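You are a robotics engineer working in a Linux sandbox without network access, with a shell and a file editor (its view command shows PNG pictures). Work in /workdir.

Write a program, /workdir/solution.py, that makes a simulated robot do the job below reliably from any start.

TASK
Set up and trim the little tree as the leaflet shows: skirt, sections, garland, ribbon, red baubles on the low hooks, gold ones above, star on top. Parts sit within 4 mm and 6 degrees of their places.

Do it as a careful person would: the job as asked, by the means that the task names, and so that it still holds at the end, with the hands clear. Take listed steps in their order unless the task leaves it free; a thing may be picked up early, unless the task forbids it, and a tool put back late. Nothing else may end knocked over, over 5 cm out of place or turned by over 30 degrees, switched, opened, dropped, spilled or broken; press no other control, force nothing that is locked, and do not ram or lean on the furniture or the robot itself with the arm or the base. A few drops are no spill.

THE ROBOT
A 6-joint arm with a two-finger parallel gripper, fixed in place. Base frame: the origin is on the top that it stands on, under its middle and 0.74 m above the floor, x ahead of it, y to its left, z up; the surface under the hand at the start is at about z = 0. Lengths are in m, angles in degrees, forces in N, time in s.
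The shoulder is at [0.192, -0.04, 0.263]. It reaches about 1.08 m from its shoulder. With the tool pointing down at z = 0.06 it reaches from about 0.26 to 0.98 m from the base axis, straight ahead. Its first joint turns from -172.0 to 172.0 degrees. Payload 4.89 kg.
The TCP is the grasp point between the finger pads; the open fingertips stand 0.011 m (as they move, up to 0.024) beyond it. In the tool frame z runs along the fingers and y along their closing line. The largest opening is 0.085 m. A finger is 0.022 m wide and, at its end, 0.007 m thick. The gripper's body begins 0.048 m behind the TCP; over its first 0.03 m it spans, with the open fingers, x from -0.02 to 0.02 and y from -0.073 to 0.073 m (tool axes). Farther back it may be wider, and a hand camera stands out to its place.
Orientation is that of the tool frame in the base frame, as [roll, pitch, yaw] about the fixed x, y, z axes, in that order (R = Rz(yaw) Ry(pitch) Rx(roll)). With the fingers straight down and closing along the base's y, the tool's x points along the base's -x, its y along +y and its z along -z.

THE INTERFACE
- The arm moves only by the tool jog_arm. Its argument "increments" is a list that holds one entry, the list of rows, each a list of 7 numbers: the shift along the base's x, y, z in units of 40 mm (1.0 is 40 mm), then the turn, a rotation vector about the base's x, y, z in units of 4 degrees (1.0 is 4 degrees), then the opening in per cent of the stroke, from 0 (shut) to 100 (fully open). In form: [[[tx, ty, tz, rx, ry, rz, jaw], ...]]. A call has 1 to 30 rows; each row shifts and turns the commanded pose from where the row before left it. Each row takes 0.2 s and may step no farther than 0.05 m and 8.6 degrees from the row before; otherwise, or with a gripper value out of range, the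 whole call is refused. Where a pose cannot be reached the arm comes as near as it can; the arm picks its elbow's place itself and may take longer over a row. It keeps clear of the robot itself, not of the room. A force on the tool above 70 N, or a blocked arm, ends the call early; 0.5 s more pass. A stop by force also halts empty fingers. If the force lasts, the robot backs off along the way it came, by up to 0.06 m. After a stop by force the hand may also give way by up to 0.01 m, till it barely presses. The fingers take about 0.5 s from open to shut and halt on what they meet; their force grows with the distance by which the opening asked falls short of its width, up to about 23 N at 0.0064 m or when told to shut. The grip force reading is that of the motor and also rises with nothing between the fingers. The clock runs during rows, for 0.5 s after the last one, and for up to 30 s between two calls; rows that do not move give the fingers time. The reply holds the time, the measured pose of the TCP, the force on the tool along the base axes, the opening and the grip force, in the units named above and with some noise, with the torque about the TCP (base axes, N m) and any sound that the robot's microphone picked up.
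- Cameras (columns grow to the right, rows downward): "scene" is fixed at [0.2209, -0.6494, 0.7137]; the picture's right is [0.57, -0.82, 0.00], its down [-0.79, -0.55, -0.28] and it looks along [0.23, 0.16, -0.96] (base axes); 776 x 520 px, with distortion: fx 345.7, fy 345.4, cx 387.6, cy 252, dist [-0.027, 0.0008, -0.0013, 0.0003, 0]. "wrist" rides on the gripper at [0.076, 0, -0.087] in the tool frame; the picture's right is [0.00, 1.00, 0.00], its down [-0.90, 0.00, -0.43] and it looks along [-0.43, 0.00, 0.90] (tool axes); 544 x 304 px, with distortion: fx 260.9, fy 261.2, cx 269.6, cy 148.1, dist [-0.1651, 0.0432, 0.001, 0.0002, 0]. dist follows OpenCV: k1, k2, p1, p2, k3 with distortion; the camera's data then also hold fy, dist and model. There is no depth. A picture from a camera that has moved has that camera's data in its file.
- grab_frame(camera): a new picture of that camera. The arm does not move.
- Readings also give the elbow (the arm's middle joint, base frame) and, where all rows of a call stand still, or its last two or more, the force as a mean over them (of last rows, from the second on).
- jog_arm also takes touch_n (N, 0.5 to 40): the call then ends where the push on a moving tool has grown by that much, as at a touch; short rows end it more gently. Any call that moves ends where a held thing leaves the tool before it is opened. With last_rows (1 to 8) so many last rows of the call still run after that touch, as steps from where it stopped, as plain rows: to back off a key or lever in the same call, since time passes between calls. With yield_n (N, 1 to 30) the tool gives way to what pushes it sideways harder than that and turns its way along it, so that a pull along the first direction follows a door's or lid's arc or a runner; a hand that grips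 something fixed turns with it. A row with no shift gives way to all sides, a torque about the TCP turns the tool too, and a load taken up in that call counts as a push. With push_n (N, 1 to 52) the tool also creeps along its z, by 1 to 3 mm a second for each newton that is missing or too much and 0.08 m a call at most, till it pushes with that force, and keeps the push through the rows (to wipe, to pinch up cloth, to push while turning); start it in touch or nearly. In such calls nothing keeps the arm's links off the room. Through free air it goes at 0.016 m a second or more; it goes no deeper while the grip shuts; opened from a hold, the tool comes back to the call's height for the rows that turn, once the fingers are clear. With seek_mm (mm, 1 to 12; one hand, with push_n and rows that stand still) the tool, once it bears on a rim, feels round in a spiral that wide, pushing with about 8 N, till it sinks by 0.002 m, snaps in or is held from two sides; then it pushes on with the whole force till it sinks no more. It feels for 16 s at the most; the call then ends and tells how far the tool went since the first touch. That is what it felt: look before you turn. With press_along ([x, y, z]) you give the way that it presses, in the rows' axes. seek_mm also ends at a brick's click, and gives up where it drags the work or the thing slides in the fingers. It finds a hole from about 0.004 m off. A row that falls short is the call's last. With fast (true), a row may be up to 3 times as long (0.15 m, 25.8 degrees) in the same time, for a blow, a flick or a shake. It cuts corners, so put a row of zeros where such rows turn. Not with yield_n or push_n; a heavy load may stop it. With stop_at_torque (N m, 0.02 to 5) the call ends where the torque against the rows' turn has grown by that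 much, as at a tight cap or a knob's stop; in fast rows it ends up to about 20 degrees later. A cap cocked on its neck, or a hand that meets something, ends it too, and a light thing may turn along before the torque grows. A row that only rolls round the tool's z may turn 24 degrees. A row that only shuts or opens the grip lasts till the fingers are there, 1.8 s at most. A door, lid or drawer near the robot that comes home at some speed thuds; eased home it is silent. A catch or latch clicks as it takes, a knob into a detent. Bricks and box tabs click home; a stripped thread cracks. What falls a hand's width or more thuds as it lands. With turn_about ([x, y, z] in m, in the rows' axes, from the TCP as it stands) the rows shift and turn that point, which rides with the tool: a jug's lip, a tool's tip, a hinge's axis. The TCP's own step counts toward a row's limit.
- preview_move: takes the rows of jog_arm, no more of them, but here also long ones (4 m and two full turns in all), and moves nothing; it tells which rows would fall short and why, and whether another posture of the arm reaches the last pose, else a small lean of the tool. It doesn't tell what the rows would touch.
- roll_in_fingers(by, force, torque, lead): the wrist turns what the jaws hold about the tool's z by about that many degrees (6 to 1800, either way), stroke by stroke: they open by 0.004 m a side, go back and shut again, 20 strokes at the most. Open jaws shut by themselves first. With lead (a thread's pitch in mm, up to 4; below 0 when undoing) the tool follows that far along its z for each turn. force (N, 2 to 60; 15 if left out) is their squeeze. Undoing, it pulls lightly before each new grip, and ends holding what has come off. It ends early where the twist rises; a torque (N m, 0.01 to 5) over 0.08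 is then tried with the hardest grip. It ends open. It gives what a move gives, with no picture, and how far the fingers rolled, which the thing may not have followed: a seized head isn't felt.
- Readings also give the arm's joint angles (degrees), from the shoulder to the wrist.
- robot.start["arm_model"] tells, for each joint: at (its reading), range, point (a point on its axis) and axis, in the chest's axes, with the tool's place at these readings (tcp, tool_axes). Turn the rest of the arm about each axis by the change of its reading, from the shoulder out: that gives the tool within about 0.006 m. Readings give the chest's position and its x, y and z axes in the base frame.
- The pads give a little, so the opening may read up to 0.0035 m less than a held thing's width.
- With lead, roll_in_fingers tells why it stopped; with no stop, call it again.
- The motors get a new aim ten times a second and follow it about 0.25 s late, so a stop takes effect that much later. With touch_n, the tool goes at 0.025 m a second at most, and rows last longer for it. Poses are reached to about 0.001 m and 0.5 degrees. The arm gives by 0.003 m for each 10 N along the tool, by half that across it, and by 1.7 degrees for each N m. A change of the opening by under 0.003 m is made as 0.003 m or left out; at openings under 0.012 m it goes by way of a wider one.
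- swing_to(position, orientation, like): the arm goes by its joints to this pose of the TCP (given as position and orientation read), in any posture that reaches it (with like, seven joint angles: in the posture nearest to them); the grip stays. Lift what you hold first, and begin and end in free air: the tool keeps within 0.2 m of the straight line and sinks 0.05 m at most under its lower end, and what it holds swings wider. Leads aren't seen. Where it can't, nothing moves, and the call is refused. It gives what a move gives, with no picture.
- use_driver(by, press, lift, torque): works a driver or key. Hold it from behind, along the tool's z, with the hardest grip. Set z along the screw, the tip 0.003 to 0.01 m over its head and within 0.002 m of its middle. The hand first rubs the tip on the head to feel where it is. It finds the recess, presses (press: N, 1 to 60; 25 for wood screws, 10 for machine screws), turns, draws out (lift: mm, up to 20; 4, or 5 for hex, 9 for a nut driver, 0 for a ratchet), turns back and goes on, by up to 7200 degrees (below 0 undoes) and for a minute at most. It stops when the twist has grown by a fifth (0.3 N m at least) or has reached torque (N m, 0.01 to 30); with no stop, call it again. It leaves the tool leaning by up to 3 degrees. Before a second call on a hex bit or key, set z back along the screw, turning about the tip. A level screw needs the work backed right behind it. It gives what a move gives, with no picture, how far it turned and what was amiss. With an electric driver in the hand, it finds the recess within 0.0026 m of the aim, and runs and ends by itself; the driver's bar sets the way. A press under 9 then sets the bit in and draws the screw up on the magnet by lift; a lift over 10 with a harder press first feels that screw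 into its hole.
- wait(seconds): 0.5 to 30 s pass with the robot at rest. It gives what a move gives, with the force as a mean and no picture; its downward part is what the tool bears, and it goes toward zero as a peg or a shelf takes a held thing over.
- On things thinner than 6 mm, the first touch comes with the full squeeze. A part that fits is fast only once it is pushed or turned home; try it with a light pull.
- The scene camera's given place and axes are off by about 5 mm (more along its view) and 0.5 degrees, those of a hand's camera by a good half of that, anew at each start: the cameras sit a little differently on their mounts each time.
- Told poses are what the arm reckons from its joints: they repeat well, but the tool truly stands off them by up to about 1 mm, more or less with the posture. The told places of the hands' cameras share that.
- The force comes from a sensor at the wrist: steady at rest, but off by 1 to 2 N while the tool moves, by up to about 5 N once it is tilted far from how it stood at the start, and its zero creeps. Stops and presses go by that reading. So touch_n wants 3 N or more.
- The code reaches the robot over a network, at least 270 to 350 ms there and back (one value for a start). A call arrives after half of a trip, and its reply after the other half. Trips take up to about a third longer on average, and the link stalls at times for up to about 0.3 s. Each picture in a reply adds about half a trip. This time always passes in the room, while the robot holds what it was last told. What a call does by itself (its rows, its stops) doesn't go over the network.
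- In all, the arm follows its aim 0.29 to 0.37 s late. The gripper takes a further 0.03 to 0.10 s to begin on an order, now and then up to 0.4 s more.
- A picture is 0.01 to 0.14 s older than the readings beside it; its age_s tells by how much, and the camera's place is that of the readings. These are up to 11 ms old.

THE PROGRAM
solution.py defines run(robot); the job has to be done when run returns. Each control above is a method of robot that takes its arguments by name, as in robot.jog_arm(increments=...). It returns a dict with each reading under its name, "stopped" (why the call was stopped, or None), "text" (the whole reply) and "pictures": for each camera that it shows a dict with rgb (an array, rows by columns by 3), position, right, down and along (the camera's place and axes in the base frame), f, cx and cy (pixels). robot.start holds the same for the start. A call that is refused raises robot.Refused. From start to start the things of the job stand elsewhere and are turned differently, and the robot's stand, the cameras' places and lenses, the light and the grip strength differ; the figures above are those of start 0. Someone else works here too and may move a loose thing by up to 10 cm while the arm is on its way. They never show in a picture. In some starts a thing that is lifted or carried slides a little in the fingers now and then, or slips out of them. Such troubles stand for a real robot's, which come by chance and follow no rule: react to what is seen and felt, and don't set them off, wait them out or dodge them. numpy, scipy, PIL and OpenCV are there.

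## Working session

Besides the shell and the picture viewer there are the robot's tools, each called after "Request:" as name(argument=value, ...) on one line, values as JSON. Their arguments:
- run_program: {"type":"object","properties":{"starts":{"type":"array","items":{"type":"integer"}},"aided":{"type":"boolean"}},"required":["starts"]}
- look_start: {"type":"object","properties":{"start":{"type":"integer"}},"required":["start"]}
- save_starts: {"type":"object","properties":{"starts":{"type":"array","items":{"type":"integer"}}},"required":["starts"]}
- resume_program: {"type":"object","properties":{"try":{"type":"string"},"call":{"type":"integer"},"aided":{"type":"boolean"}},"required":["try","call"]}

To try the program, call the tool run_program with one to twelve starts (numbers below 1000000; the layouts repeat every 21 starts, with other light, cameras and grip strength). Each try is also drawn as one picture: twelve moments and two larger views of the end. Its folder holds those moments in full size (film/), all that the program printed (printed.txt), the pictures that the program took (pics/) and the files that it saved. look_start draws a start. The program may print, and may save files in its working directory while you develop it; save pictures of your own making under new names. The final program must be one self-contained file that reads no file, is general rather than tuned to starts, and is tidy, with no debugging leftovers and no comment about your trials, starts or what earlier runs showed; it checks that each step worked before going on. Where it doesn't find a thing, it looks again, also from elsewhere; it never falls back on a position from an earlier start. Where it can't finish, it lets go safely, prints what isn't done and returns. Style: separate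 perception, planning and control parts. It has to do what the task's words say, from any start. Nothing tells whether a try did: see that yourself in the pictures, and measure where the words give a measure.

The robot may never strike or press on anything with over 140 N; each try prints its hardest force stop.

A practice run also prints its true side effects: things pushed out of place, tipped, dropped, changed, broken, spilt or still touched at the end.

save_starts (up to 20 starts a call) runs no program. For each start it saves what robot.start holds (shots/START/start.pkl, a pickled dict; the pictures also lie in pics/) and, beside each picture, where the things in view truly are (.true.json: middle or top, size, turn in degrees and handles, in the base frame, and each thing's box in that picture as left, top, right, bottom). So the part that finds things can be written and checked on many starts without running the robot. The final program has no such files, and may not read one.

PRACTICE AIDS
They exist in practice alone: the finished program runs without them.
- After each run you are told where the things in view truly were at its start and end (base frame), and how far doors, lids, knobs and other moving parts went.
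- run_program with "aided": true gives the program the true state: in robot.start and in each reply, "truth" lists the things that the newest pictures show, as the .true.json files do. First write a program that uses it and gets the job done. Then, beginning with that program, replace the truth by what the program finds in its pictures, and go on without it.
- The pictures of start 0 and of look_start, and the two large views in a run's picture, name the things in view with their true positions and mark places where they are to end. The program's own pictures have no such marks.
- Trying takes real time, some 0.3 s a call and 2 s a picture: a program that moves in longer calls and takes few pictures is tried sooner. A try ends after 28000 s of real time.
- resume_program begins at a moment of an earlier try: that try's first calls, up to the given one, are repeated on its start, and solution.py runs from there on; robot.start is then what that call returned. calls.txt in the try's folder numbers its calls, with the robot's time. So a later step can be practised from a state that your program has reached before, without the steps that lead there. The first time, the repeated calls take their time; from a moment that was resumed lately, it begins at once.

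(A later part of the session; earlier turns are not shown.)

```bash
cd /workdir; cat src/35_grips.py src/55_job.py
```

```text
@dataclass(frozen=True, eq=False)
class Grip:
    hand: Frame        # in the frame of the part
    width: float
    opening: float     # before the grip
    release: float     # opening that lets it go
    cost: float
    sink: float = 0.0  # how far the loosened fingers have to slide down before they can open
    retreat: float = 0.06      # how far the hand then goes straight back

    @property
    def held(self):
        return self.hand.inverse()


def pinch(point, yaw, lean, width, depth=0.0, roll=0.0):
    """The hand with its fingertips this deep past a point."""
    hand = Frame(np.array(point, float), turn(roll * heading(yaw)) @ hand_turns(yaw, lean, 0.0))
    return hand.backed(fingertip(width) - depth)


def dip(lean):
    """How far the corner of a leaning fingertip lies below its middle."""
    return 0.011 * abs(np.sin(np.radians(lean)))


def trunk_grips(kind):
    lowest, width, leans = {"skirt": (0.029, 0.033, (0, 15, -15)), "large": (0.058, 0.019, (0, 15, 25, 35, -20)),
                            "middle": (0.0525, 0.019, (0, 15, 25, -20)), "small": (0.076, 0.010, (0, 20, -20))}[kind]
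    for lean, yaw in product(leans, np.arange(0.0, 360, 15)):
        yield Grip(pinch((lowest + dip(lean)) * UP, yaw, lean, width), width, width + 0.024, width + 0.018,
                   0.006 * abs(lean) + 0.1 * (lean < 0))


def ring_grips(kind):
    """By the wall, with the pads flat on it."""
    for lean, yaw, side in product((0, -15, 15, -25, 25, -35, 35, -45, 45), np.arange(0.0, 360, 15), (1, -1)):
        if kind == "garland":
            point = 0.064 * heading(yaw) + (0.002 + dip(lean)) * UP
            yield Grip(pinch(point, yaw + 90 * side, lean, 0.011), 0.011, 0.03, 0.021, 0.03 * abs(lean))
        else:
            up_wall = UP * np.cos(np.radians(RIBBON_SLOPE)) - heading(yaw) * np.sin(np.radians(RIBBON_SLOPE))
            point = 0.0508 * heading(yaw) + (0.0095 + dip(lean)) * up_wall - 0.00015 * lean * heading(yaw + 90 * side)
            yield Grip(pinch(point, yaw + 90 * side, lean, 0.004, roll=-side * RIBBON_SLOPE), 0.004, 0.015, 0.013, 0.006 * abs(lean))


def ball_grip(centre, yaw, lean, roll, cost):
    """By a bauble's ball, near the lower corner of the pads."""
    hand = pinch(centre, yaw, lean, 0.028, 0.004, roll)
    return Grip(hand.shifted(-0.004 * np.sign(lean) * hand.R[:, 0]), 0.028, 0.0345, 0.037, cost)


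def bauble_grips(kind):
    """With the loop between or beside the fingers. Those in which the camera sees the loop edge on cost most."""
    for lean, askew, side in product((26, 33, 41, 49, -26, -33, -41, -49, -57, -65), (0, -15, 15, -30, 30, -45, 45), (90, -90)):
        cost = 0.01 * abs(askew) + 0.004 * abs(abs(lean) - 35) + 0.3 * (lean < 0) + 0.4 * (-45 < lean < -30)
        yield ball_grip(BALL_RADIUS * UP, side + askew, lean, 0.0, cost)


def spare_grips(part):
    """More grips for a fallen star, or for a bauble: those are from above whichever way it lies, clear of its loop."""
    if part.kind == "star":
        return [star_front_grip(way * lean, side + askew)
                for lean, way, side, askew in product((68, 80, 94, 108, 122), (1, -1), (90, -90), (0, 12, -12, 24, -24))]
    leans = (0, 13, 20, 26, 33, 41, 49, 57, 65, 72)
    grips = [ball_grip(part.middle, yaw, lean, roll, 0.6 + 0.03 * abs(roll))
             for lean, yaw, roll in product(np.unique([leans, np.negative(leans)]), np.arange(0, 360, 7.5), (0, 8, -8))]
    rooms = part_clearance(part, placed_spheres(hand_spheres(grips[0].width), *stacked([grip.hand for grip in grips])))
    return [replace(grip, hand=part.frame.inverse() @ grip.hand) for grip, room in zip(grips, rooms) if room > -0.001]


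def star_front_grip(lean, side):
    """By the sleeve, under the points."""
    return Grip(pinch(0.0118 * UP, side, lean, 0.018, 0.003), 0.018, 0.026, 0.028, 1.5, sink=0.007, retreat=0.021)


def star_grips(kind):
    """By the sleeve: with a finger on each face of the star, or else from the front, under its points."""
    for lean, askew, side in product((15, 30, 45, 55, 65, -15, -30, -45, -55, -65), (0, -12, 12, -20, 20), (0, 180)):
        if abs(askew) < 15 or abs(lean) > 50:
            yield Grip(pinch((0.006 + dip(lean)) * UP, side + askew, lean, 0.018), 0.018, 0.03, 0.026,
                       0.004 * abs(lean - 20) + 0.03 * abs(askew))
    for lean, side in product((-68, 68, -80, 80), (90, -90)):
        yield star_front_grip(lean, side)


@cache
def grips_for(kind):
    maker = ring_grips if kind in RINGS else bauble_grips if kind in BAUBLES else star_grips if kind == "star" else trunk_grips
    return list(maker(kind))


def hook_notch(section, k):
    """The notch of a section's hook, and the level direction in which the hook points."""
    return section.frame(section.shape.hook * heading(90 * k) + HOOK_NOTCH_Z * UP), heading(section.frame.yaw + 90 * k)


def hung_frame(section, k):
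    """A bauble on a hook, with its y pointing inwards."""
    notch, out = hook_notch(section, k)
    return upright(notch - (LOOP_Z + 0.0085) * UP, bearing(out) + 90)


def threading_shifts(out):
    """Where a bauble passes, from its place on a hook that points out: its loop goes over the tip, inwards, and down."""
    return [along * out + up * UP for along, up in ((0.032, 0.0188), (0.016, 0.0188), (0, 0.0095), (0, 0.0015))]


def hanging_entries(section, k):
    """Ways of a bauble on to a hook, one for each way round."""
    hung = hung_frame(section, k)
    return [[hung.shifted(shift) @ turned(spin(side)) for shift in threading_shifts(-hung.R[:, 1])] for side in (0, 180)]


def stacking_entries(kind, tree):
    """Ways of a part down the tree's axis, one for each turn that it may have there."""
    shape = KINDS[kind]
    above, rest = (0.075, 0.005 + 0.002 * (kind == "ribbon")) if kind in RINGS else (shape.sleeve + (0.035 if kind == "skirt" else 0.012), 0.0)
    yaws = np.arange(0, 360, 90 if shape.period >= 90 else 15)
    return [[tree @ upright((shape.seat + z) * UP, yaw) for z in (above, (above + rest) / 2, rest)] for yaw in yaws]


def resting_frames(kind, pockets, places):
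    """A bauble or the star lying flat on these places of the table, and a bauble upright in these pockets."""
    flat = STAR_LYING if kind == "star" else BAUBLE_LYING
    frames = [upright(place, yaw) @ flat @ turned(spin(side)) for place, yaw, side in product(places, range(0, 360, 90), (0, 180))]
    return frames + [upright(pocket, yaw) for pocket, yaw in product(pockets, range(0, 360, 30)) if kind in BAUBLES]


def staging_frames(bauble, places):
    """A bauble, tilted as it is now, on these places of the table with its loop pointing away from the robot."""
    lying = bauble.frame.shifted(BALL_RADIUS * UP - bauble.middle)
    return [upright(place, bearing(place - SHOULDER) - bearing(lying.R[:, 2]) + aside) @ lying
            for place, aside in product(places, (0, 45, -45))]


def pushing_ways(point, direction, run_up, obstacles):
    """Clear ways on which the side of the shut fingers comes down and then pushes along a direction up to a point."""
    for roll, side in product((0, 20, -20, 35, -35, 50, -50), (1, -1)):
        hand = hand_pose(point - 0.011 * direction, bearing(side * direction), 0.0, roll).backed(fingertip(0.0))
        start = hand.shifted(-run_up * direction)
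        way = [start.backed(APPROACH), start.backed(APPROACH / 2), start, hand]
        if clearances(way[:-1], 0.0, obstacles).min() > 0.001:
            yield way


def risk(room):
    """What a clearance costs: nothing when it is ample, without limit when things overlap."""
    return np.where(room < -0.003, np.inf, 2 * np.exp(-np.maximum(room, -0.003) / 0.004) + np.exp(-np.abs(room) / 0.02))


def leaving_poses(part, hand):
    """The way on which the hand takes a part from where it rests."""
    if part.hook is not None:
        return [hand.shifted(shift) for shift in threading_shifts(-heading(part.frame.yaw + 90))[-2::-1]]
    if part.kind in BAUBLES:
        return [hand.raised(0.009), hand.raised(0.009).backed(0.025)]
    return [hand.raised(0.008), hand.raised(0.03 if part.kind == "star" else 0.02)]


def placing_poses(entry, grip):
    """The hand's way in with a part, and its way out again."""
    hands = [frame @ grip.hand for frame in entry]
    return hands + [hands[-1].backed(grip.retreat * k / 3) for k in (1, 2, 3)]


def rooms(groups, gap, obstacles, spots=(), loads=None):
    """The least clearance in each of several equally long groups of hand poses.

    Column 0 is that from the obstacles; one more column follows for each of the parts in spots.
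    """
    poses = [pose for group in groups for pose in group]
    columns = [clearances(poses, gap, obstacles)]
    if spots:
        hand = placed_spheres(hand_spheres(gap), *stacked(poses))
        columns += [part_clearance(spot, hand) for spot in spots]
    least = np.stack(columns, 1).reshape(len(groups), -1, len(columns)).min(1)
    if loads is not None:
        least = np.minimum(least, np.stack([obstacles.clearance(loads)] + [part_clearance(s, loads) for s in spots], 1))
    return least


def taking_rooms(part, grips, obstacles, spots=()):
    hands = [part.frame @ grip.hand for grip in grips]
    groups = [[hand.backed(APPROACH * k / 4) for k in range(5)] + leaving_poses(part, hand) for hand in hands]
    loads = placed_spheres(part_spheres(part.kind), *stacked([g[-1] @ grip.held for g, grip in zip(groups, grips)]))
    return rooms(groups, grips[0].opening, obstacles, spots, loads)


def placing_costs(entries, grip, obstacles):
    return risk(rooms([placing_poses(entry, grip) for entry in entries], grip.release, obstacles)[:, 0])


def rank_entries(entries, grip, obstacles, hand):
    """Those entries that are clear, the roomiest and the nearest to the hand first."""
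    costs = placing_costs(entries, grip, obstacles) + [0.1 * effort(hand, entry[0] @ grip.hand) for entry in entries]
    return [entries[k] for k in np.argsort(costs) if np.isfinite(costs[k])]


def eased_entries(entries, grip, planned, obstacles):
    """Clear entries for a bauble that sits aslant in the hand. Where room is short, it goes on its hook aslant."""
    slant = Rotation.from_matrix(planned.hand.R @ grip.held.R).as_rotvec(degrees=True)
    top, ranked = upright((LOOP_Z + LOOP_RADIUS) * UP), []
    for share, entry in product((0.0, 0.3, 0.6, 1.0), entries):
        entry = [frame @ top @ turned(turn(share * slant)) @ top.inverse() for frame in entry]
        ranked.append((placing_costs([entry], grip, obstacles)[0] + 0.1 * share * np.linalg.norm(slant), entry))
    return [entry for cost, entry in sorted(ranked, key=lambda item: item[0]) if np.isfinite(cost)]


def rank_grips(part, grips, entries, obstacles, count):
    """The best grips for a part, each after its cost: the hand is clear both where it takes it and where it sets it."""
    costs = risk(taking_rooms(part, grips, obstacles)[:, 0]) + [grip.cost for grip in grips] if grips else []
    ranked = []
    for k in np.argsort(costs):
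        if np.isinf(costs[k]) or (len(ranked) >= count and costs[k] > ranked[count - 1][0]):
            break
        cost = costs[k] + placing_costs(entries, grips[k], obstacles).min()
        if np.isfinite(cost):
            ranked = sorted(ranked + [(cost, grips[k])], key=lambda item: item[0])
    return ranked[:count]


EASY_COST, SHIFTING_COST = 3.3, 7.0        # of a grip with room to spare, and of setting a bauble down elsewhere first


def hanging_grips(part, entries, obstacles):
    """The grips with which a bauble is better hung at once than set down elsewhere first."""
    ranked = rank_grips(part, grips_for(part.kind), entries, obstacles, 10)
    if not ranked or ranked[0][0] > EASY_COST:
        ranked += rank_grips(part, spare_grips(part), entries, obstacles, 10)
    return [grip for cost, grip in ranked if cost < SHIFTING_COST]


def resting_entries(part, pockets, places, entries, obstacles):
    """Ever wider choices of ways to set a bauble or the star down.

    First come those after which it is easiest to take for one of its entries; the last only bring it into the open.
    """
    grips, frames = grips_for(part.kind), resting_frames(part.kind, pockets, places)
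    later = np.array([grip.cost + placing_costs(entries, grip, obstacles).min() for grip in grips])
    grips, later = list(compress(grips, later <= later.min() + 3.0)), later[later <= later.min() + 3.0]
    costs = np.array([np.min(later + risk(taking_rooms(replace(part, frame=frame), grips, obstacles)[:, 0])) for frame in frames])
    choices = [list(compress(frames, costs < costs.min() + slack)) for slack in (1.0, 4.0)]
    if part.kind in BAUBLES:
        choices.append(staging_frames(part, places))
    return [[[frame.raised(0.03), frame.raised(0.002)] for frame in choice] for choice in choices if choice]


def plan_hanging(baubles, section, hooks, obstacles):
    """The choices of bauble and hook to go on with, each after the cost of hanging them all.

    The obstacles leave these baubles out.
    """
    grips = grips_for(baubles[0].kind)
    entries = [hanging_entries(section, k) for k in hooks]
    spots = baubles + [Part("", baubles[0].kind, pair[0][-1]) for pair in entries]
    taking = [taking_rooms(bauble, grips, obstacles, spots) for bauble in baubles]
    hanging = [rooms([placing_poses(pair[int(grip.hand.R[1, 2] < 0)], grip) for grip in grips], grips[0].release, obstacles, spots,
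                     np.array([[(*frame(BALL_RADIUS * UP), BALL_RADIUS) for frame in pair[0]]])) for pair in entries]
    own = np.array([grip.cost for grip in grips])
    suits_lying = np.array([abs(hand_angles(grip.hand)[1]) > 40 for grip in grips])

    @cache
    def options(left, free):
        found = []
        for b, h in product(left, free):
            present = [0] + [1 + k for k in left - {b}] + [1 + len(baubles) + k for k in range(len(hooks)) if k not in free]
            placing = own + risk(hanging[h][:, present].min(1))
            at_once = np.min(placing + risk(taking[b][:, present].min(1)))
            by_shifting = SHIFTING_COST + min(placing[suits_lying].min(), placing.min() + 4.0, 50.0)
            later = options(left - {b}, free - {h})
            found.append((min(at_once, by_shifting) + (0.99 * later[0][0] if later else 0), b, h))
        return sorted(found)

    return [(cost, baubles[b], hooks[h]) for cost, b, h in options(frozenset(range(len(baubles))), frozenset(range(len(hooks))))]


def trimming_cost(tree, trinkets, tray, leaflet):
    """How hard it will be to hang all baubles on the tree if it stands and is turned like this."""
    built = {kind: Part(kind, kind, tree.raised(KINDS[kind].seat)) for kind in ("skirt",) + SECTIONS + RINGS}
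    total = 0.0
    for kind, waiting in (("red", ("gold", "star")), ("gold", ("star",))):
        others = list(built.values()) + [part for part in trinkets if part.kind in waiting]
        if kind == "gold":
            others += [Part("", "red", hung_frame(built["large"], k)) for k in range(4)]
        baubles = [part for part in trinkets if part.kind == kind]
        total += plan_hanging(baubles, built[TIER[kind]], range(4), Obstacles(others, tray, leaflet))[0][0]
    return total


class Job(Worker):
    """The steps of the leaflet."""
    ORDER = ("stand", "skirt", "large", "garland", "middle", "ribbon", "small", "red", "gold", "star")
    RING_SLACK = 0.002         # a ring that lies further off the trunk's axis is pushed to the middle
    HOOK_SLACK = 2.5           # a middle section that is turned further from the large one is turned back
    LEAN_SLACK = 4.5           # a bauble that leans further on its hook is hung again

    def __init__(self, robot):
        super().__init__(robot)
        self.tried = Counter()     # how often each pair of bauble and hook has been taken up

    @property
    def tree(self):
        """The foot of the tree, turned like the large section."""
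        return upright(self.scene.parts["stand"].frame.p * [1, 1, 0], self.scene.parts["large"].frame.yaw)

    def next_kind(self):
        return next((kind for kind in self.ORDER if not all(part.fitted for part in self.scene.of_kind(kind))), None)

    def build(self):
        """Works through the steps, taking each up again after a trouble."""
        tries, troubled = Counter(), False
        while kind := self.next_kind():
            tries[kind] += 1
            if tries[kind] > 4 + 3 * len(self.scene.of_kind(kind)):
                raise Failure("the same step keeps failing")
            try:
                if troubled:
                    self.free_hand()
                    self.check_tree()
                self.fit(kind)
                troubled = False
            except Failure as trouble:
                print(f"Trouble: {trouble}.")
                troubled = True

    def fit(self, kind):
        part = self.scene.of_kind(kind)[0]
        if kind == "stand":
            self.survey()
        elif kind in BAUBLES:
            self.hang(kind)
        elif kind in RINGS:
            self.lay_ring(part)
        elif kind == "star":
            self.check_baubles()
            self.align_hooks()
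            self.stack(part)
        else:
            self.stack(part)

    def free_hand(self):
        self.withdraw()
        if self.carried:
            self.put_back()

    def stand_back(self):
        """Leaves the hand empty and well clear of the tree."""
        with suppress(Failure):
            self.free_hand()
        if self.scene.parts["stand"].fitted:
            with suppress(Failure):
                self.look_at(self.tree(0.2 * UP), 0.45, 90, 20)

    # --- Checks ---

    def check_tree(self):
        """Takes note if the tree has been moved."""
        for _ in range(2 * self.scene.parts["stand"].fitted):
            if not self.scene.spot_tree([self.look_at(self.tree(0.1 * UP), 0.4, yaw, FROM_ABOVE, True) for yaw in (0, 180)]):
                return

    def check_place(self, part, view=None):
        """Makes sure that a part is in its place on the tree, in a view at hand or else from several sides."""
        part.fitted = (view is not None and self.scene.confirm(part, view)) or any(
            self.scene.confirm(part, self.look_at(*stance)) for stance in checking_views(part, self.tree.p))
        if not part.fitted:
            part.astray, part.hook = True, None
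            raise Failure(f"the {part.name} is not in its place")

    def check_baubles(self):
        for part in sorted(self.scene.of_kind(*BAUBLES), key=lambda part: bearing(part.frame.p - self.tree.p)):
            self.check_place(part)

    def measure_hooks(self, section, view):
        """Measures how a section on the tree is turned, and with it the places of its baubles."""
        self.check_place(section, view)
        for part in self.scene.of_kind(*BAUBLES):
            if part.fitted and TIER[part.kind] == section.kind:
                part.frame = hung_frame(section, part.hook)

    # --- Steps ---

    def bring_to_tree(self, part):
        scene, tree = self.scene, self.tree
        self.locate(part)
        if part.kind == "large":
            tree = min((upright(tree.p, yaw) for yaw in np.arange(0, 90, 10.0)),
                       key=lambda tree: trimming_cost(tree, scene.of_kind(*TRINKETS), scene.tray, scene.leaflet))
        if part.frame.on_table:
            scene.places.append(part.frame.p)
        grips, entries = grips_for(part.kind), stacking_entries(part.kind, tree)
        choice = self.choose_grip(part, grips, entries)
        if choice is None and part.kind == "star":
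            self.shift(part, entries)
            self.locate(part)
            choice = self.choose_grip(part, grips, entries)
        return self.fetch(part, choice, entries)

    def stack(self, part):
        """Slides a part on to the peg of the one below. Where it meets the peg's top, it is tried a little aside."""
        entry, hover = self.bring_to_tree(part), part.shape.sleeve + 0.004
        self.go([self.hand_for(entry[0])], 0.005, 5)
        for shift in [np.zeros(3), *(0.004 * heading(np.arange(0, 360, 60)))]:
            seated = self.hand_for(entry[-1]).shifted(shift)
            self.go([seated.raised(hover)], 0.005, 5)
            short = self.feel(seated.raised(-0.012), 12) - 0.012
            if -0.0055 < short < 0.013:
                break
            self.go([Frame(self.arm.pose.p + (hover - short) * UP, seated.R)], 0.005, 5)
            if short < 0:
                raise Failure(f"there is nothing under the {part.name}")
        else:
            raise Failure(f"the {part.name} does not slide home")
        self.let_go(self.grip.sink + short * (short > 0.003))
        part.frame = upright(self.tree(part.shape.seat * UP), part.frame.yaw)
        self.check_place(part)

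    def lay_ring(self, part):
        """Lays a ring round the trunk, and pushes it to the middle if it has settled aside."""
        entry = self.bring_to_tree(part)
        seated = self.hand_for(entry[-1])
        self.go([self.hand_for(entry[0]), seated.raised(0.01)], 0.01, 5)
        self.feel(seated, 4)
        self.let_go()
        part.frame = upright(self.tree(part.shape.seat * UP), part.frame.yaw)
        radius, height = RING_RIM[part.kind]
        off = self.ring_offset(part)
        for _ in range(3):
            if np.linalg.norm(off) > self.RING_SLACK:
                self.push(self.tree.p + radius * unit(off) + (part.shape.seat + height) * UP, -unit(off), np.linalg.norm(off))
                off = self.ring_offset(part)
        if np.linalg.norm(off) > 0.0035:
            raise Failure(f"the {part.name} does not stay in the middle")
        part.fitted = True

    def ring_offset(self, part):
        """How far a ring lies off the tree's axis, as seen from opposite sides."""
        for yaws in ((0, 180), (90, -90)):
            views = [self.look_at(part.frame.p, 0.16 + part.shape.radius, yaw, 0, True) for yaw in yaws]
            if self.scene.confirm(part, *views):
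                return (part.middle - self.tree.p) * [1, 1, 0]
        part.astray = True
        raise Failure(f"the {part.name} is not in its place")

    def hang(self, kind):
        """Hangs one more bauble of a kind, straight. One that cannot be taken the right way is first set down elsewhere."""
        scene, section = self.scene, self.scene.parts[TIER[kind]]
        loose = [part for part in scene.of_kind(kind) if not part.fitted]
        for part in loose:
            if part.astray:
                self.locate(part)
        free = [k for k in range(4) if k not in [part.hook for part in scene.of_kind(kind)]]
        _, part, hook = min(plan_hanging(loose, section, free, self.obstacles(*loose)),
                            key=lambda option: option[0] + 1.5 * self.tried[option[1:]])
        self.tried[part, hook] += 1
        notch, outward = hook_notch(section, hook)
        self.measure_hooks(section, self.look_at(notch, 0.22, bearing(outward), 5))
        self.locate(part)
        entries = hanging_entries(section, hook)
        choice = self.choose_grip(part, hanging_grips(part, entries, self.obstacles(part)), entries)
        if choice is None:
            return self.shift(part, entries)
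        for _ in range(3):
            self.take(part, choice)
            lean = self.hook_on(section, hook)
            choice = abs(lean) > self.LEAN_SLACK and self.choose_grip(part, grips_for(kind), entries)
            if not choice:
                return

    def hook_on(self, section, hook):
        """Puts the carried bauble on a hook. Tells how far it leans to the side there."""
        part, hung = self.carried, hung_frame(section, hook)
        entry = self.bring(eased_entries(hanging_entries(section, hook), self.grip, self.planned, self.obstacles()))
        self.go([self.hand_for(frame) for frame in entry], 0.004)
        self.let_go()
        part.frame, part.hook = hung, hook
        view = self.look_at(*checking_views(part, self.tree.p)[0])
        self.check_place(part, view)
        return measure_lean(view, part.kind, hung)

    def shift(self, part, entries):
        """Sets a bauble or the star down where it can be taken for one of these entries."""
        scene = self.scene
        pockets = [scene.tray(pocket) for pocket in free_pockets([other for other in scene.in_pockets if other is not part])]
        for rests in resting_entries(part, pockets, scene.places, entries, self.obstacles(part)):
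            if choice := self.choose_grip(part, spare_grips(part), rests):
                break
        else:
            raise Failure(f"there is no way to grip the {part.name}")
        rest = self.fetch(part, choice, rests)
        self.go([self.hand_for(rest[0])], 0.005, 5)
        self.feel(self.hand_for(rest[-1].raised(-0.008)), 4)
        self.let_go()

    def align_hooks(self):
        """Turns the middle section by one of its hooks till these stand over those of the large one."""
        large, middle = self.scene.parts["large"], self.scene.parts["middle"]
        for pushes in range(4):
            view = self.look_at(middle.frame.p, 0.36)
            for section in (large, middle):
                self.measure_hooks(section, view)
            off = wrap(middle.frame.yaw - large.frame.yaw, 90)
            if abs(off) < self.HOOK_SLACK or pushes == 3:
                return
            yaw = large.frame.yaw + 90 * round((45 - large.frame.yaw) / 90)
            radius, direction = middle.shape.hook + 0.012, heading(yaw - 90 * np.sign(off))
            self.push(middle.frame.p + radius * heading(yaw) + 0.005 * UP - 0.0013 * direction, direction, radius * np.radians(abs(off)))


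def run(robot):
    job = Job(robot)
    try:
        job.build()
    except Failure as trouble:
        print(f"Giving up: {trouble}.")
    job.stand_back()
    undone = [part.name for part in job.scene.parts.values() if not part.fitted]
    print("Not in place: " + ", ".join(undone) + "." if undone else "The tree is set up and trimmed.")
```

```bash
cd /workdir; cat src/28_scene.py; cat dev/x.py dev/sum.sh dev/ed.py
```

```text
LEAST_SHARE = {"stand": 0.45, "skirt": 0.4, "large": 0.15, "middle": 0.15, "small": 0.16, "garland": 0.35,
               "ribbon": 0.2, "tray": 0.25, "red": 0.25, "gold": 0.25, "star": 0.1,
               "ball": 0.58, "loop": 0.25, "fallen star": 0.3}
EVERYWHERE = np.append(WORK_LOW + WORK_HIGH, 0) / 2, np.linalg.norm(WORK_HIGH - WORK_LOW) / 2      # centre and radius


def convincing(fix, what):
    return fix is not None and fix.hits > 4 and fix.share > LEAST_SHARE[what]


def calibrate(sightings):
    """Fits the camera's seat on its mount to round parts, each given with views from several sides.

    Moves the parts to where they were measured, and returns the least share of any view of the first one.
    """
    pairs = [(view, k, part) for k, (part, views) in enumerate(sightings) for view in views]

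    def frames(x):
        shifts = x[6:].reshape(-1, 2) @ np.eye(2, 3)
        return [part.frame.shifted(shift) for (part, _), shift in zip(sightings, shifts)]

    doubt = np.append(doubts(3, 3, 3, 0.5, 0.5, 0.5), [0.004] * 2 * len(sightings))
    x, counts = adjust([(view, outline_of(part.kind)) for view, _, part in pairs],
                       lambda x: [(view.told @ nudge(x[:6])).inverse() @ frames(x)[k] for view, k, _ in pairs], doubt, 6)
    pairs[0][0].camera.mount = nudge(x[:6])
    for (part, _), frame in zip(sightings, frames(x)):
        part.frame = frame
    return min(hits / max(sought, 1) for hits, sought in counts[:len(sightings[0][1])])


class Scene:
    """Where the things of the job are, as far as the pictures have shown."""

    def __init__(self):
        self.parts = {kind: Part(kind + " section" * (kind in SECTIONS), kind)
                      for kind in ("skirt", "stand") + SECTIONS + RINGS}
        for k, pocket in enumerate(POCKETS):
            kind = BAUBLES[k // 4]
            self.parts[f"{kind} {k % 4 + 1}"] = Part(f"{kind} bauble {k % 4 + 1}", kind, seat=Frame(pocket))
        self.parts["star"] = Part("star", "star", seat=Frame(TRAY_STAR))
        self.tray = self.leaflet = None
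        self.places = []       # where parts have stood, and so there is table top

    def of_kind(self, *kinds):
        return [part for part in self.parts.values() if part.kind in kinds]

    def others(self, part):
        return [other for other in self.parts.values() if other is not part and other.frame is not None]

    @property
    def in_pockets(self):
        return [part for part in self.of_kind(*BAUBLES) if part.seat is not None]

    def accept(self, part, fix, what=None):
        """Takes a fix for the place of a part if it is convincing, and tells whether it was."""
        if convincing(fix, what or part.kind):
            part.frame, part.astray = fix.frame, False
            return True
        return False

    def spot_level(self, part, views, centre, radius):
        """Seeks a round part that stands on the table. Tells whether it was found."""
        points = table_grid(centre * [1, 1, 0], radius, 0.006)
        for other in self.others(part):
            if other.frame.p[2] < 0.05 and not other.fitted:
                points = points[np.linalg.norm((points - other.frame.p)[:, :2], axis=1) > 0.8 * other.shape.radius]
        unmoved = part.frame and close_in(views, part.kind, part.frame, False)
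        return self.accept(part, best_of(filter(None, [unmoved, find_level(views, part.kind, points)])))

    def spot_kit(self, views):
        """Seeks the loose parts, which stand on the table, and the tray. Tells whether all of them are known now."""
        for part in self.parts.values():
            if not part.fitted and part.kind not in TRINKETS:
                self.spot_level(part, views, *(EVERYWHERE if part.frame is None else (part.frame.p, 0.03)))
        self.spot_tray(views, *EVERYWHERE)
        return all(part.frame is not None for part in self.parts.values())

    def spot_fallen(self, part, views, centre, radius, closely=False):
        """Seeks a part that may lie in any way, also on other things. Tells whether it was found.

        Which way a bauble's loop points is made out only in views taken closely.
        """
        points = table_grid(centre * [1, 1, 0], radius, 0.004 if part.kind in TRINKETS else 0.006)
        relief = Relief(self.others(part), self.tray)
        views = [view.without(other for other in self.others(part) if other.kind in BAUBLES) for view in views]
        if part.kind in BAUBLES:
            if not self.accept(part, find_ball(views, part.kind, points, relief), "ball"):
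                return False
            part.astray = True
            return not closely or np.linalg.norm(part.middle - centre) > 0.02 or self.accept(part, find_loop(views, part.middle), "loop")
        if part.kind == "star":
            return self.accept(part, find_star(views, points, relief), "fallen star")
        level = find_level(views, part.kind, points)
        fixes = [find_propped(views, part.kind, points, relief)] if radius < 0.3 else []
        if level:
            fixes += [replace(level, hits=1.2 * level.hits), close_in(views, part.kind, level.frame, True)]
        if level and part.kind == "ribbon":
            fixes.append(close_in(views, part.kind, level.frame @ RIBBON_INVERTED, False))
        return self.accept(part, best_of(filter(None, fixes)))

    def spot_tray(self, views, centre, radius):
        """Seeks the tray, which tells where the parts in it are. Tells whether it was found."""
        outline = tray_outline(self.in_pockets)
        fix = self.tray and measure(views, outline, self.tray, doubts(3, 3, 0, 0, 0, 2))
        if not convincing(fix, "tray"):
            fix = find_tray(views, outline, centre * [1, 1, 0], radius)
        if convincing(fix, "tray"):
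            self.tray = fix.frame
            for part in self.parts.values():
                if part.seat is not None:
                    part.frame = self.tray @ part.seat
        return convincing(fix, "tray")

    def spot_tree(self, views):
        """Seeks the tree by its widest part. If it has clearly been moved, notes it and tells so."""
        tree = [part for part in self.parts.values() if part.fitted]
        widest = max(tree, key=lambda part: part.shape.radius)
        near = close_in(views, widest.kind, widest.frame, False)
        far = find_level(views, widest.kind, table_grid(widest.frame.p, 0.13, 0.006))
        fix = far if far and far.hits > 2 * near.hits and far.share > 0.35 else near
        shift = (fix.frame.p - self.parts["stand"].frame.p) * [1, 1, 0]
        if not convincing(fix, widest.kind) or np.linalg.norm(shift) < 0.003:
            return False
        for part in tree:
            part.frame = part.frame.shifted(shift)
        return True

    def refine(self, part, views):
        """Measures a resting part where it is taken to be. Tells whether it is there."""
        pivot, turning = Frame(part.middle, part.frame.R), 2 * bool(part.shape.period)
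        if part.kind in BAUBLES:
            doubt = doubts(1, 1, 0.7, 3, 3, 4)
        elif part.seat is not None:
            doubt = doubts(0.7, 0.7, 0, 0, 0, 2)
        elif part.frame.on_table:
            doubt = doubts(2, 2, 0, 0, 0, turning)
        else:
            doubt = doubts(1.5, 1.5, 1.5, 2, 2, turning)
        return self.accept(part, measure(views, outline_of(part.kind), part.frame, doubt, pivot))

    def confirm(self, part, *views):
        """Measures a part that should be in its place on the tree. Tells whether it is there."""
        if part.kind in BAUBLES:
            return self.accept(part, measure_hanging(*views, part.kind, part.frame))
        if part.shape.hook:
            return self.accept(part, measure_section(views, part.kind, part.frame))
        doubt = doubts(4, 4, 1, 2, 2, 0) if part.kind in RINGS else doubts(1.5, 1.5, 1, 0, 0, 3 * bool(part.shape.period))
        return self.accept(part, measure(views, outline_of(part.kind), part.frame, doubt))

# ---- dev instrumentation ----
import pickle, sys, time, traceback
_log=open('log.txt','w')
def log(*a): _log.write(' '.join(map(str,a))+'\n'); _log.flush()
_print=print
def print(*a): log('PRINT',*a); _print(*a)
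np.set_printoptions(precision=4,suppress=True,linewidth=220)
ZC={'large':0.0465,'middle':0.0435,'small':0.0495,'garland':0.005,'red':0.028,'gold':0.028,'skirt':0.022,'ribbon':0.009,'star':0.039,'stand':0.047}
class D: n=0; job=None; truth=[]; seen={}; final={}
def _err(kind,frame):
    if kind=='fallen star': kind='star'
    if kind in ('ball','loop') and D.truth:
        c=frame(0.028*UP); t=min([t for t in D.truth if 'mini' in t['name']] or D.truth,key=lambda t:np.linalg.norm(t['centre']-c))
        return 'err %.0f %.0f %.0f tilt %.0f/%.0f'%(*(1000*(c-t['centre'])),frame.tilt,t['tilt'])
    if kind not in ZC or not D.truth: return ''
    c=frame(ZC[kind]*UP); T=sorted([t for t in D.truth if kind in t['name'].split()],key=lambda t:np.linalg.norm(t['centre']-c))
    if not T: return 'unseen'
    t=T[0]; return 'err %.0f %.0f %.0f y%.0f tilt %.0f/%.0f'%(*(1000*(c-t['centre'])),wrap(frame.yaw-t['yaw'],KINDS[kind].period or 1e-9),frame.tilt,t['tilt'])
def _picture(self):
    r=self.robot.grab_frame(camera='wrist'); d=dict(r['pictures']['wrist']); l=self.reading; j=D.job
    st=[f.name for f in traceback.extract_stack() if f.name not in ('_picture','look','look_at','look_from','look_round','<listcomp>','<genexpr>','<lambda>','wrapped')][-2:]
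    D.truth=r.get('truth') or []
    d.update(truth=D.truth,tcp=l['position'],ori=l['orientation'],gap=l['finger_gap'],held=(j.grip.held.p,j.grip.held.R) if j.carried else None,carried=j.carried and j.carried.name,
        mount=(j.camera.mount.p,j.camera.mount.R),white=j.camera.white,tray=j.scene.tray and (j.scene.tray.p,j.scene.tray.R),
        parts={n:(p.kind,p.frame and p.frame.p,p.frame and p.frame.R,p.fitted) for n,p in j.scene.parts.items()})
    D.n+=1; tag=f'p{D.n:03d}_{D.cur}_'+'_'.join(st); pickle.dump(d,open(tag+'.pkl','wb')); log('  #',tag,'t',l['t'],'hand',np.round(self.pose.p,3),np.round(hand_angles(self.pose)))
    for t in D.truth:
        if 'bauble' in t['name']: continue
        o=D.seen.get(t['name']); c=np.array([*t['centre'],t['yaw']]); D.seen[t['name']]=c
        if o is not None and (np.linalg.norm((o-c)[:3])>0.0025 or abs(wrap((o-c)[3]))>2.5) and D.cur not in t['name']: log('   !! MOVED',tag,t['name'],np.round((c-o)*[1e3,1e3,1e3,1]),t.get('tilt'))
    for t in D.truth:
        if 'bauble' in t['name'] and t['centre'][2]>0.045 and D.cur in ('star','final'): D.final[(t['name'],round(t['centre'][0],2),round(t['centre'][1],2))]=t['tilt']
    return r['pictures']['wrist']
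Arm.picture=_picture; D.cur='survey'
def _wrap(owner,name,after=None,before=None):
    f=owner[name] if isinstance(owner,dict) else getattr(owner,name)
    def wrapped(*a,**k):
        if before: before(*a,**k)
        r=f(*a,**k)
        if after: after(r,*a,**k)
        return r
    if isinstance(owner,dict): owner[name]=wrapped
    else: setattr(owner,name,wrapped)
G=globals()
def _conv(r,fix,kind):
    if fix is None: log('     fix',kind,'None'); return
    key=(id(fix),fix.hits)
    if D.__dict__.get('last')==key: return
    D.last=key; inhand=D.job.carried is not None and D.job.carried.kind==kind
    f=D.job.arm.pose@fix.frame if inhand else fix.frame
    ch=''
    if inhand: d=D.job.grip.hand@fix.frame; ch='change %s %s'%(np.round(1000*d.p,1),np.round(Rotation.from_matrix(d.R).as_rotvec(degrees=True),1))
    log('     fix',kind,'OK' if r else '!!NO','%.2f/%.0f'%(fix.share,fix.sought),np.round(f.p,4),'yaw %.1f tilt %.1f'%(f.yaw,f.tilt),_err(kind,f),ch)
_wrap(G,'convincing',_conv)
_wrap(G,'calibrate',lambda r,s:log('mount',D.job.camera.mount.p,Rotation.from_matrix(D.job.camera.mount.R).as_rotvec(degrees=True),'share %.2f'%r,_err('stand',s[0][0].frame)))
_wrap(G,'find_leaflet',lambda r,v:log('leaflet',r and (r.p,r.yaw)))
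_wrap(G,'measure_hanging',lambda r,v,k,h:log('     hung %.2f'%r.share,np.round(1000*(h.inverse()@r.frame)([0,0,0.014])-[0,0,14],1),'lat %.1f'%np.degrees((h.inverse()@r.frame).R[0,2]),_err(k,r.frame)))
def _cur(name): D.cur=name.split()[0]; log('==',name,'t',D.job.arm.reading['t'],'cpu %.0f'%time.process_time())
_wrap(Job,'fit',before=lambda s,k:_cur(k)); _wrap(Job,'stand_back',before=lambda s:_cur('final')); _wrap(Job,'shift',before=lambda s,p,e:log('NOTE shift',p.name))
_wrap(Job,'ring_offset',lambda r,s,p:log('   ring off',np.round(1000*r,1)))
_wrap(Worker,'push',before=lambda s,p,d,l:log('NOTE push',D.cur,'%.1f'%(1000*l)))
_wrap(Worker,'check_hold',before=lambda s:s.carried and s.arm.gap<EMPTY_GAP and log('NOTE slip at',s.arm.pose.p,'from',s.origin.p))
_wrap(Worker,'choose_grip',lambda r,s,p,*a:log('   grip',p.name,'None') if r is None else log('   grip',p.name,np.round(hand_angles(r[0].hand)),'world',np.round(hand_angles(p.frame@r[0].hand))))
def _jog(r,s,poses,**o):
    l=s.reading
    if not r or o: log('     jog',o,'t',l['t'],l['position'],'left',np.round(1000*(poses[-1].p-s.pose.p),1),'F',l['wrist_force'],'gap',l['finger_gap'],str(l['stopped'])[:70])
_wrap(Arm,'jog',_jog)
_wrap(Arm,'can_follow',lambda r,s,p,*a: r or log('     !! preview refused',np.round(p[-1].p,3)))
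_wrap(Job,'__init__',lambda r,s,robot:setattr(D,'job',s))
_run=run
def run(robot):
    try: _run(robot)
    except Exception: log(traceback.format_exc()); raise
    finally: log('FINAL bauble tilts',list(D.final.values())); log('END t',D.job.arm.reading['t'],'cpu %.0f'%time.process_time())
_wrap(G,'measure_lean',lambda r,v,k,h:log('NOTE lean' if abs(r)>3 else '     lean','%.1f'%r,_err(k,h)))
_wrap(Arm,'grip',lambda r,s,o: o==0 and log('     shut to',s.gap))
#!/bin/bash
# compact log summary
for d in "$@"; do echo "## $d"; grep -E "PRINT|NOTE|!!|Error|line [0-9]+|END|hanging|FINAL" $d/log.txt | sed -e 's/  */ /g' | cut -c1-150; done
def sub(p,a,b):
    p='/workdir/src/'+[f for f in __import__('os').listdir('/workdir/src') if f.startswith(p)][0]
    s=open(p).read(); assert s.count(a)==1,(p,a,s.count(a)); open(p,'w').write(s.replace(a,b))
```

Request:
resume_program(try="033_start56", call=314)

```text
start 56: the program ran to its end; ended at 672 s after 4 calls; force stops 0; side effects: none; picture: runs/034_start56/film.png
truly, at the start (base frame, m): little tree stand middle [0.287, -0.516, 0.047], turned 98.0 degrees; mini red bauble middle [0.261, -0.399, 0.034], turned 88.0 degrees; mini red bauble middle [0.262, -0.353, 0.034], turned 88.0 degrees; large tree section middle [0.341, -0.907, 0.047], turned 97.0 degrees; mini red bauble middle [0.264, -0.307, 0.034], turned 88.0 degrees; mini red bauble middle [0.265, -0.261, 0.034], turned 88.0 degrees; small tree section middle [0.46, -0.059, 0.05], turned 82.0 degrees; mini gold bauble middle [0.215, -0.398, 0.034], turned 88.0 degrees; mini gold bauble middle [0.216, -0.352, 0.034], turned 88.0 degrees; wired bead garland middle [0.224, -0.665, 0.005], turned 86.0 degrees; mini gold bauble middle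 [0.218, -0.306, 0.034], turned 88.0 degrees; mini gold bauble middle [0.219, -0.26, 0.034], turned 88.0 degrees; middle tree section middle [0.425, -0.285, 0.044], turned 90.0 degrees; wired ribbon hoop middle [0.253, -0.069, 0.009], turned 72.0 degrees; star topper middle [0.244, -0.21, 0.049], turned 88.0 degrees; little tree skirt middle [0.453, -0.66, 0.022], turned 91.0 degrees
truly, at the end (base frame, m): little tree stand middle [0.287, -0.516, 0.047], turned 98.0 degrees; mini red bauble middle [0.4, -0.475, 0.051], turned 110.0 degrees; mini red bauble middle [0.35, -0.341, 0.01], turned 99.0 degrees; large tree section middle [0.287, -0.516, 0.117], turned 110.0 degrees; mini red bauble middle [0.173, -0.557, 0.051], turned 111.0 degrees; mini red bauble middle [0.449, -0.658, 0.011], turned -3.0 degrees; small tree section middle [0.287, -0.516, 0.262], turned 74.0 degrees; mini gold bauble middle [0.215, -0.398, 0.034], turned 88.0 degrees; mini gold bauble middle [0.216, -0.352, 0.034], turned 88.0 degrees; wired bead garland middle [0.288, -0.515, 0.11], turned 76.0 degrees; mini gold bauble middle [0.218, -0.306, 0.034], turned 88.0 degrees; middle tree section middle [0.287, -0.516, 0.188], turned 110.0 degrees; wired ribbon hoop middle [0.287, -0.516, 0.184], turned 179.0 degrees; little tree skirt middle [0.286, -0.514, 0.023], turned 97.0 degrees; bauble holder middle [0.241, -0.307, 0.014], turned 88.0 degrees
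t: 670.3
position: [0.4362, -0.4256, 0.0673]
orientation: [167.3, -65.7, -110.7]
wrist_force: [-2.1, -0.7, -1.2]
mean force: [-2.13, -0.93, -1.41]
finger_gap: 0.0372
joint angles: [-39.7, 52.5, 0.0, 111.8, 175.9, 155.8, -108.3]
here [[ -39.741   52.506  111.76   175.845  155.809 -108.328]] [0.334] [0.04] every row is in reach
up [[ -39.741   49.717  112.567  173.863  155.809 -108.328]] [0.325] [0.04] would fall short: row 1 (row 1: the arm would meet the robot's body; short by 0.014 m and 0.0 degrees; no clear posture reaches the last pose from here; it does with the tool turned by [-2.0, -6.0, 14.0] degrees about the base axes)
back [[ -37.814   50.446  112.071  169.831  156.125 -103.658]] [0.334] [0.04] would fall short: row 1 (row 1: the arm would meet the robot's body; short by 0.02 m and 0.0 degrees; no clear posture reaches the last pose from here; it does with the tool turned by [-2.0, -6.0, 14.0] degrees about the base axes)
fwd [[ -41.673   54.579  111.2    181.494  155.352 -112.87 ]] [0.334] [0.039] every row is in reach
```

Request:
resume_program(try="033_start55", call=227)

```text
start 55: the program ran to its end; ended at 503 s after 4 calls; force stops 0; side effects: none; picture: runs/035_start55/film.png
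truly, at the start (base frame, m): little tree stand middle [0.281, -0.496, 0.047], turned 66.0 degrees; mini red bauble middle [0.196, -0.348, 0.034], turned 72.0 degrees; mini red bauble middle [0.21, -0.304, 0.034], turned 72.0 degrees; large tree section middle [0.37, -0.919, 0.047], turned 87.0 degrees; mini red bauble middle [0.224, -0.26, 0.034], turned 72.0 degrees; mini red bauble middle [0.238, -0.216, 0.034], turned 72.0 degrees; small tree section middle [0.459, -0.058, 0.05], turned 104.0 degrees; mini gold bauble middle [0.152, -0.334, 0.034], turned 72.0 degrees; mini gold bauble middle [0.166, -0.29, 0.034], turned 72.0 degrees; wired bead garland middle [0.23, -0.681, 0.005], turned 81.0 degrees; mini gold bauble middle [0.18, -0.246, 0.034], turned 72.0 degrees; mini gold bauble middle [0.194, -0.202, 0.034], turned 72.0 degrees; middle tree section middle [0.431, -0.29, 0.044], turned 90.0 degrees; wired ribbon hoop middle [0.202, -0.036, 0.009], turned 65.0 degrees; star topper middle [0.231, -0.161, 0.049], turned 72.0 degrees; little tree skirt middle [0.435, -0.675, 0.022], turned 90.0 degrees
truly, at the end (base frame, m): little tree stand middle [0.281, -0.497, 0.047], turned 66.0 degrees; mini red bauble middle [0.196, -0.348, 0.034], turned 72.0 degrees; mini red bauble middle [0.373, -0.418, 0.051], turned 130.0 degrees; large tree section middle [0.282, -0.497, 0.117], turned 131.0 degrees; mini red bauble middle [0.203, -0.405, 0.051], turned -139.0 degrees; mini red bauble middle [0.238, -0.216, 0.034], turned 72.0 degrees; small tree section middle [0.282, -0.496, 0.262], turned 109.0 degrees; mini gold bauble middle [0.152, -0.334, 0.034], turned 72.0 degrees; mini gold bauble middle [0.166, -0.29, 0.034], turned 72.0 degrees; wired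 bead garland middle [0.282, -0.497, 0.11], turned -178.0 degrees; mini gold bauble middle [0.18, -0.246, 0.034], turned 72.0 degrees; mini gold bauble middle [0.194, -0.202, 0.034], turned 72.0 degrees; middle tree section middle [0.282, -0.497, 0.188], turned 131.0 degrees; wired ribbon hoop middle [0.281, -0.497, 0.184], turned 122.0 degrees; star topper middle [0.231, -0.162, 0.049], turned 72.0 degrees; little tree skirt middle [0.28, -0.495, 0.023], turned 88.0 degrees
t: 501.8
position: [0.192, -0.3723, 0.1032]
orientation: [-175.3, 29.2, 118.8]
wrist_force: [-0.5, -1.1, 0.5]
mean force: [-0.65, -1.0, 0.57]
finger_gap: 0.0368
joint angles: [-99.4, 20.6, 0.0, 159.2, 206.2, 76.3, -33.8]
here [[-99.435  20.456 159.126 206.022  76.317 -33.781]] [0.025] [-1.] every row is in reach
up [[-99.435  12.958 158.816 198.214  76.317 -33.781]] [0.027] [-1.] would fall short: row 1 (row 1: the arm would meet the robot's body; short by 0.02 m and 0.0 degrees; another posture of the arm reaches the last pose)
back [[-100.609   13.238  160.536  199.953   75.796  -34.866]] [0.029] [-1.] would fall short: row 1 (row 1: the arm would meet the robot's body; short by 0.02 m and 0.0 degrees; no clear posture reaches the last pose from here; it does with the tool turned by [-6.0, 11.0, -7.0] degrees about the base axes)
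fwd [[-98.355  26.786 157.418 210.875  76.8   -32.788]] [0.024] [0.04] every row is in reach
```

Request:
resume_program(try="033_start51", call=280)

```text
start 51: the program ran to its end; ended at 607 s after 4 calls; force stops 0; side effects: mini red is still touched; picture: runs/036_start51/film.png
truly, at the start (base frame, m): little tree stand middle [0.292, -0.491, 0.047], turned 113.0 degrees; mini red bauble middle [0.21, -0.36, 0.034], turned 96.0 degrees; mini red bauble middle [0.205, -0.314, 0.034], turned 96.0 degrees; large tree section middle [0.296, -0.923, 0.047], turned 109.0 degrees; mini red bauble middle [0.2, -0.268, 0.034], turned 96.0 degrees; mini red bauble middle [0.196, -0.223, 0.034], turned 96.0 degrees; small tree section middle [0.449, -0.056, 0.05], turned 96.0 degrees; mini gold bauble middle [0.165, -0.365, 0.034], turned 96.0 degrees; mini gold bauble middle [0.16, -0.319, 0.034], turned 96.0 degrees; wired bead garland middle [0.222, -0.662, 0.005], turned 91.0 degrees; mini gold bauble middle [0.155, -0.273, 0.034], turned 96.0 degrees; mini gold bauble middle [0.15, -0.228, 0.034], turned 96.0 degrees; middle tree section middle [0.405, -0.273, 0.044], turned 86.0 degrees; wired ribbon hoop middle [0.187, -0.064, 0.009], turned 93.0 degrees; star topper middle [0.167, -0.175, 0.049], turned 96.0 degrees; little tree skirt middle [0.43, -0.671, 0.022], turned 89.0 degrees
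truly, at the end (base frame, m): little tree stand middle [0.292, -0.491, 0.047], turned 113.0 degrees; mini red bauble middle [0.406, -0.45, 0.051], turned 110.0 degrees; mini red bauble middle [0.334, -0.605, 0.054], turned 22.0 degrees; large tree section middle [0.292, -0.49, 0.117], turned 110.0 degrees; mini red bauble middle [0.179, -0.533, 0.051], turned -70.0 degrees; mini red bauble middle [0.248, -0.372, 0.053], turned -164.0 degrees; small tree section middle [0.29, -0.487, 0.262], turned 88.0 degrees; mini gold bauble middle [0.165, -0.364, 0.034], turned 96.0 degrees; mini gold bauble middle [0.16, -0.318, 0.034], turned 96.0 degrees; wired bead garland middle [0.291, -0.49, 0.11], turned 97.0 degrees; middle tree section middle [0.291, -0.489, 0.188], turned 110.0 degrees; wired ribbon hoop middle [0.29, -0.49, 0.184], turned -7.0 degrees; little tree skirt middle [0.293, -0.493, 0.023], turned 93.0 degrees; bauble holder middle [0.178, -0.27, 0.014], turned 96.0 degrees
t: 605.5
position: [0.2493, -0.3628, 0.0554]
orientation: [178.0, 40.8, 76.8]
wrist_force: [0.9, -0.3, 0.4]
mean force: [0.96, -0.35, 0.39]
finger_gap: 0.0281
joint angles: [-70.2, 47.6, 0.0, 151.1, 235.5, 109.1, 25.9]
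here [[-70.157  47.507 151.086 235.416 109.076  25.897]] [0.121] [0.022] every row is in reach
up [[-70.157  42.063 152.164 231.049 109.076  25.897]] [0.119] [0.04] every row is in reach
back [[-68.71   43.93  153.092 233.434 109.939  27.129]] [0.121] [0.037] every row is in reach
fwd [[-71.503  50.729 148.947 236.863 108.266  24.762]] [0.12] [0.006] would fall short: row 1 (row 1: the arm would meet the robot's body; short by 0.012 m and 0.0 degrees; another posture of the arm reaches the last pose)
```

```bash
cd /workdir; grep -n -B12 -A3 "held up" runs/033_start61/log.txt | cut -c1-200 | head -60; ls dev; 
```

```text
269-     !! preview refused [ 0.131 -0.417  0.051]
270-   grip gold bauble 1 [-47. -65.  -0.] world [ 45. -65.   0.]
271-  # p087_gold_take_close_on t 826.0 hand [ 0.131 -0.417  0.051] [ 44. -65.   1.]
272-     fix gold OK 0.68/65 [ 0.1715 -0.3756  0.0059] yaw 91.3 tilt 2.2 err -1 0 -0 y-1 tilt 2/0 
273-     jog {'touch_n': 5} t 828.9 [0.1462, -0.4012, 0.0392] left [ 0.2  0.5 -0.3] F [-0.3, -1.0, -2.1] gap 0.0339 None
274-     jog {'touch_n': 5} t 832.6 [0.1586, -0.3883, 0.0306] left [0.9 0.6 0.6] F [-0.1, -0.8, -1.3] gap 0.0339 None
275-     shut to 0.0281
276-  # p088_gold_take_gauge t 838.1 hand [ 0.142 -0.405  0.049] [ 44. -67.   1.]
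277-     fix gold OK 0.64/49 [ 0.1545 -0.3899  0.0244] yaw 93.5 tilt 5.6 err -0 1 -1 y0 tilt 6/6 change [ 2.6 -0.   0.2] [ 4.4 -3.2  1.9]
278-     !! preview refused [ 0.441 -0.407  0.14 ]
279-  # p089_gold_bring_gauge t 854.0 hand [ 0.442 -0.407  0.14 ] [-108.  -66.  -12.]
280-     fix gold OK 0.62/47 [ 0.4339 -0.4189  0.1133] yaw -69.0 tilt 4.2 err -2 -2 -4 y0 tilt 4/4 change [-3.1  3.  -1. ] [3.9 0.8 1.6]
281:PRINT Trouble: the hand was held up on its way.
282-     jog {'touch_n': 10} t 865.6 [0.418, -0.4089, 0.1299] left [ 0.2  0.1 38.2] F [-0.7, 1.0, -1.1] gap 0.0367 None
283-  # p090_gold_build_check_tree t 879.4 hand [ 0.266 -0.466  0.393] [ -0. -20.   0.]
284-  # p091_gold_build_check_tree t 886.8 hand [ 0.357 -0.466  0.392] [-180.  -20.   -0.]
_all.py
a1.py
a2.py
base.py
drop.py
e1.py
e2.py
e3.py
e4.py
e5.py
e6.py
e7.py
e8.py
ed.py
gauge.pkl
geo.py
lib.py
mk.sh
mock.py
mounts.pkl
pl.py
rect.py
rs.py
self.pkl
sheet.py
state.py
sum.sh
t.py
t1.py
t2.py
t_cost.py
t_gauge.py
t_meas.py
t_plan.py
t_plan2.py
t_prev.py
t_self.py
t_self2.py
t_self3.py
t_self4.py
tr.py
x.py
y.py
```

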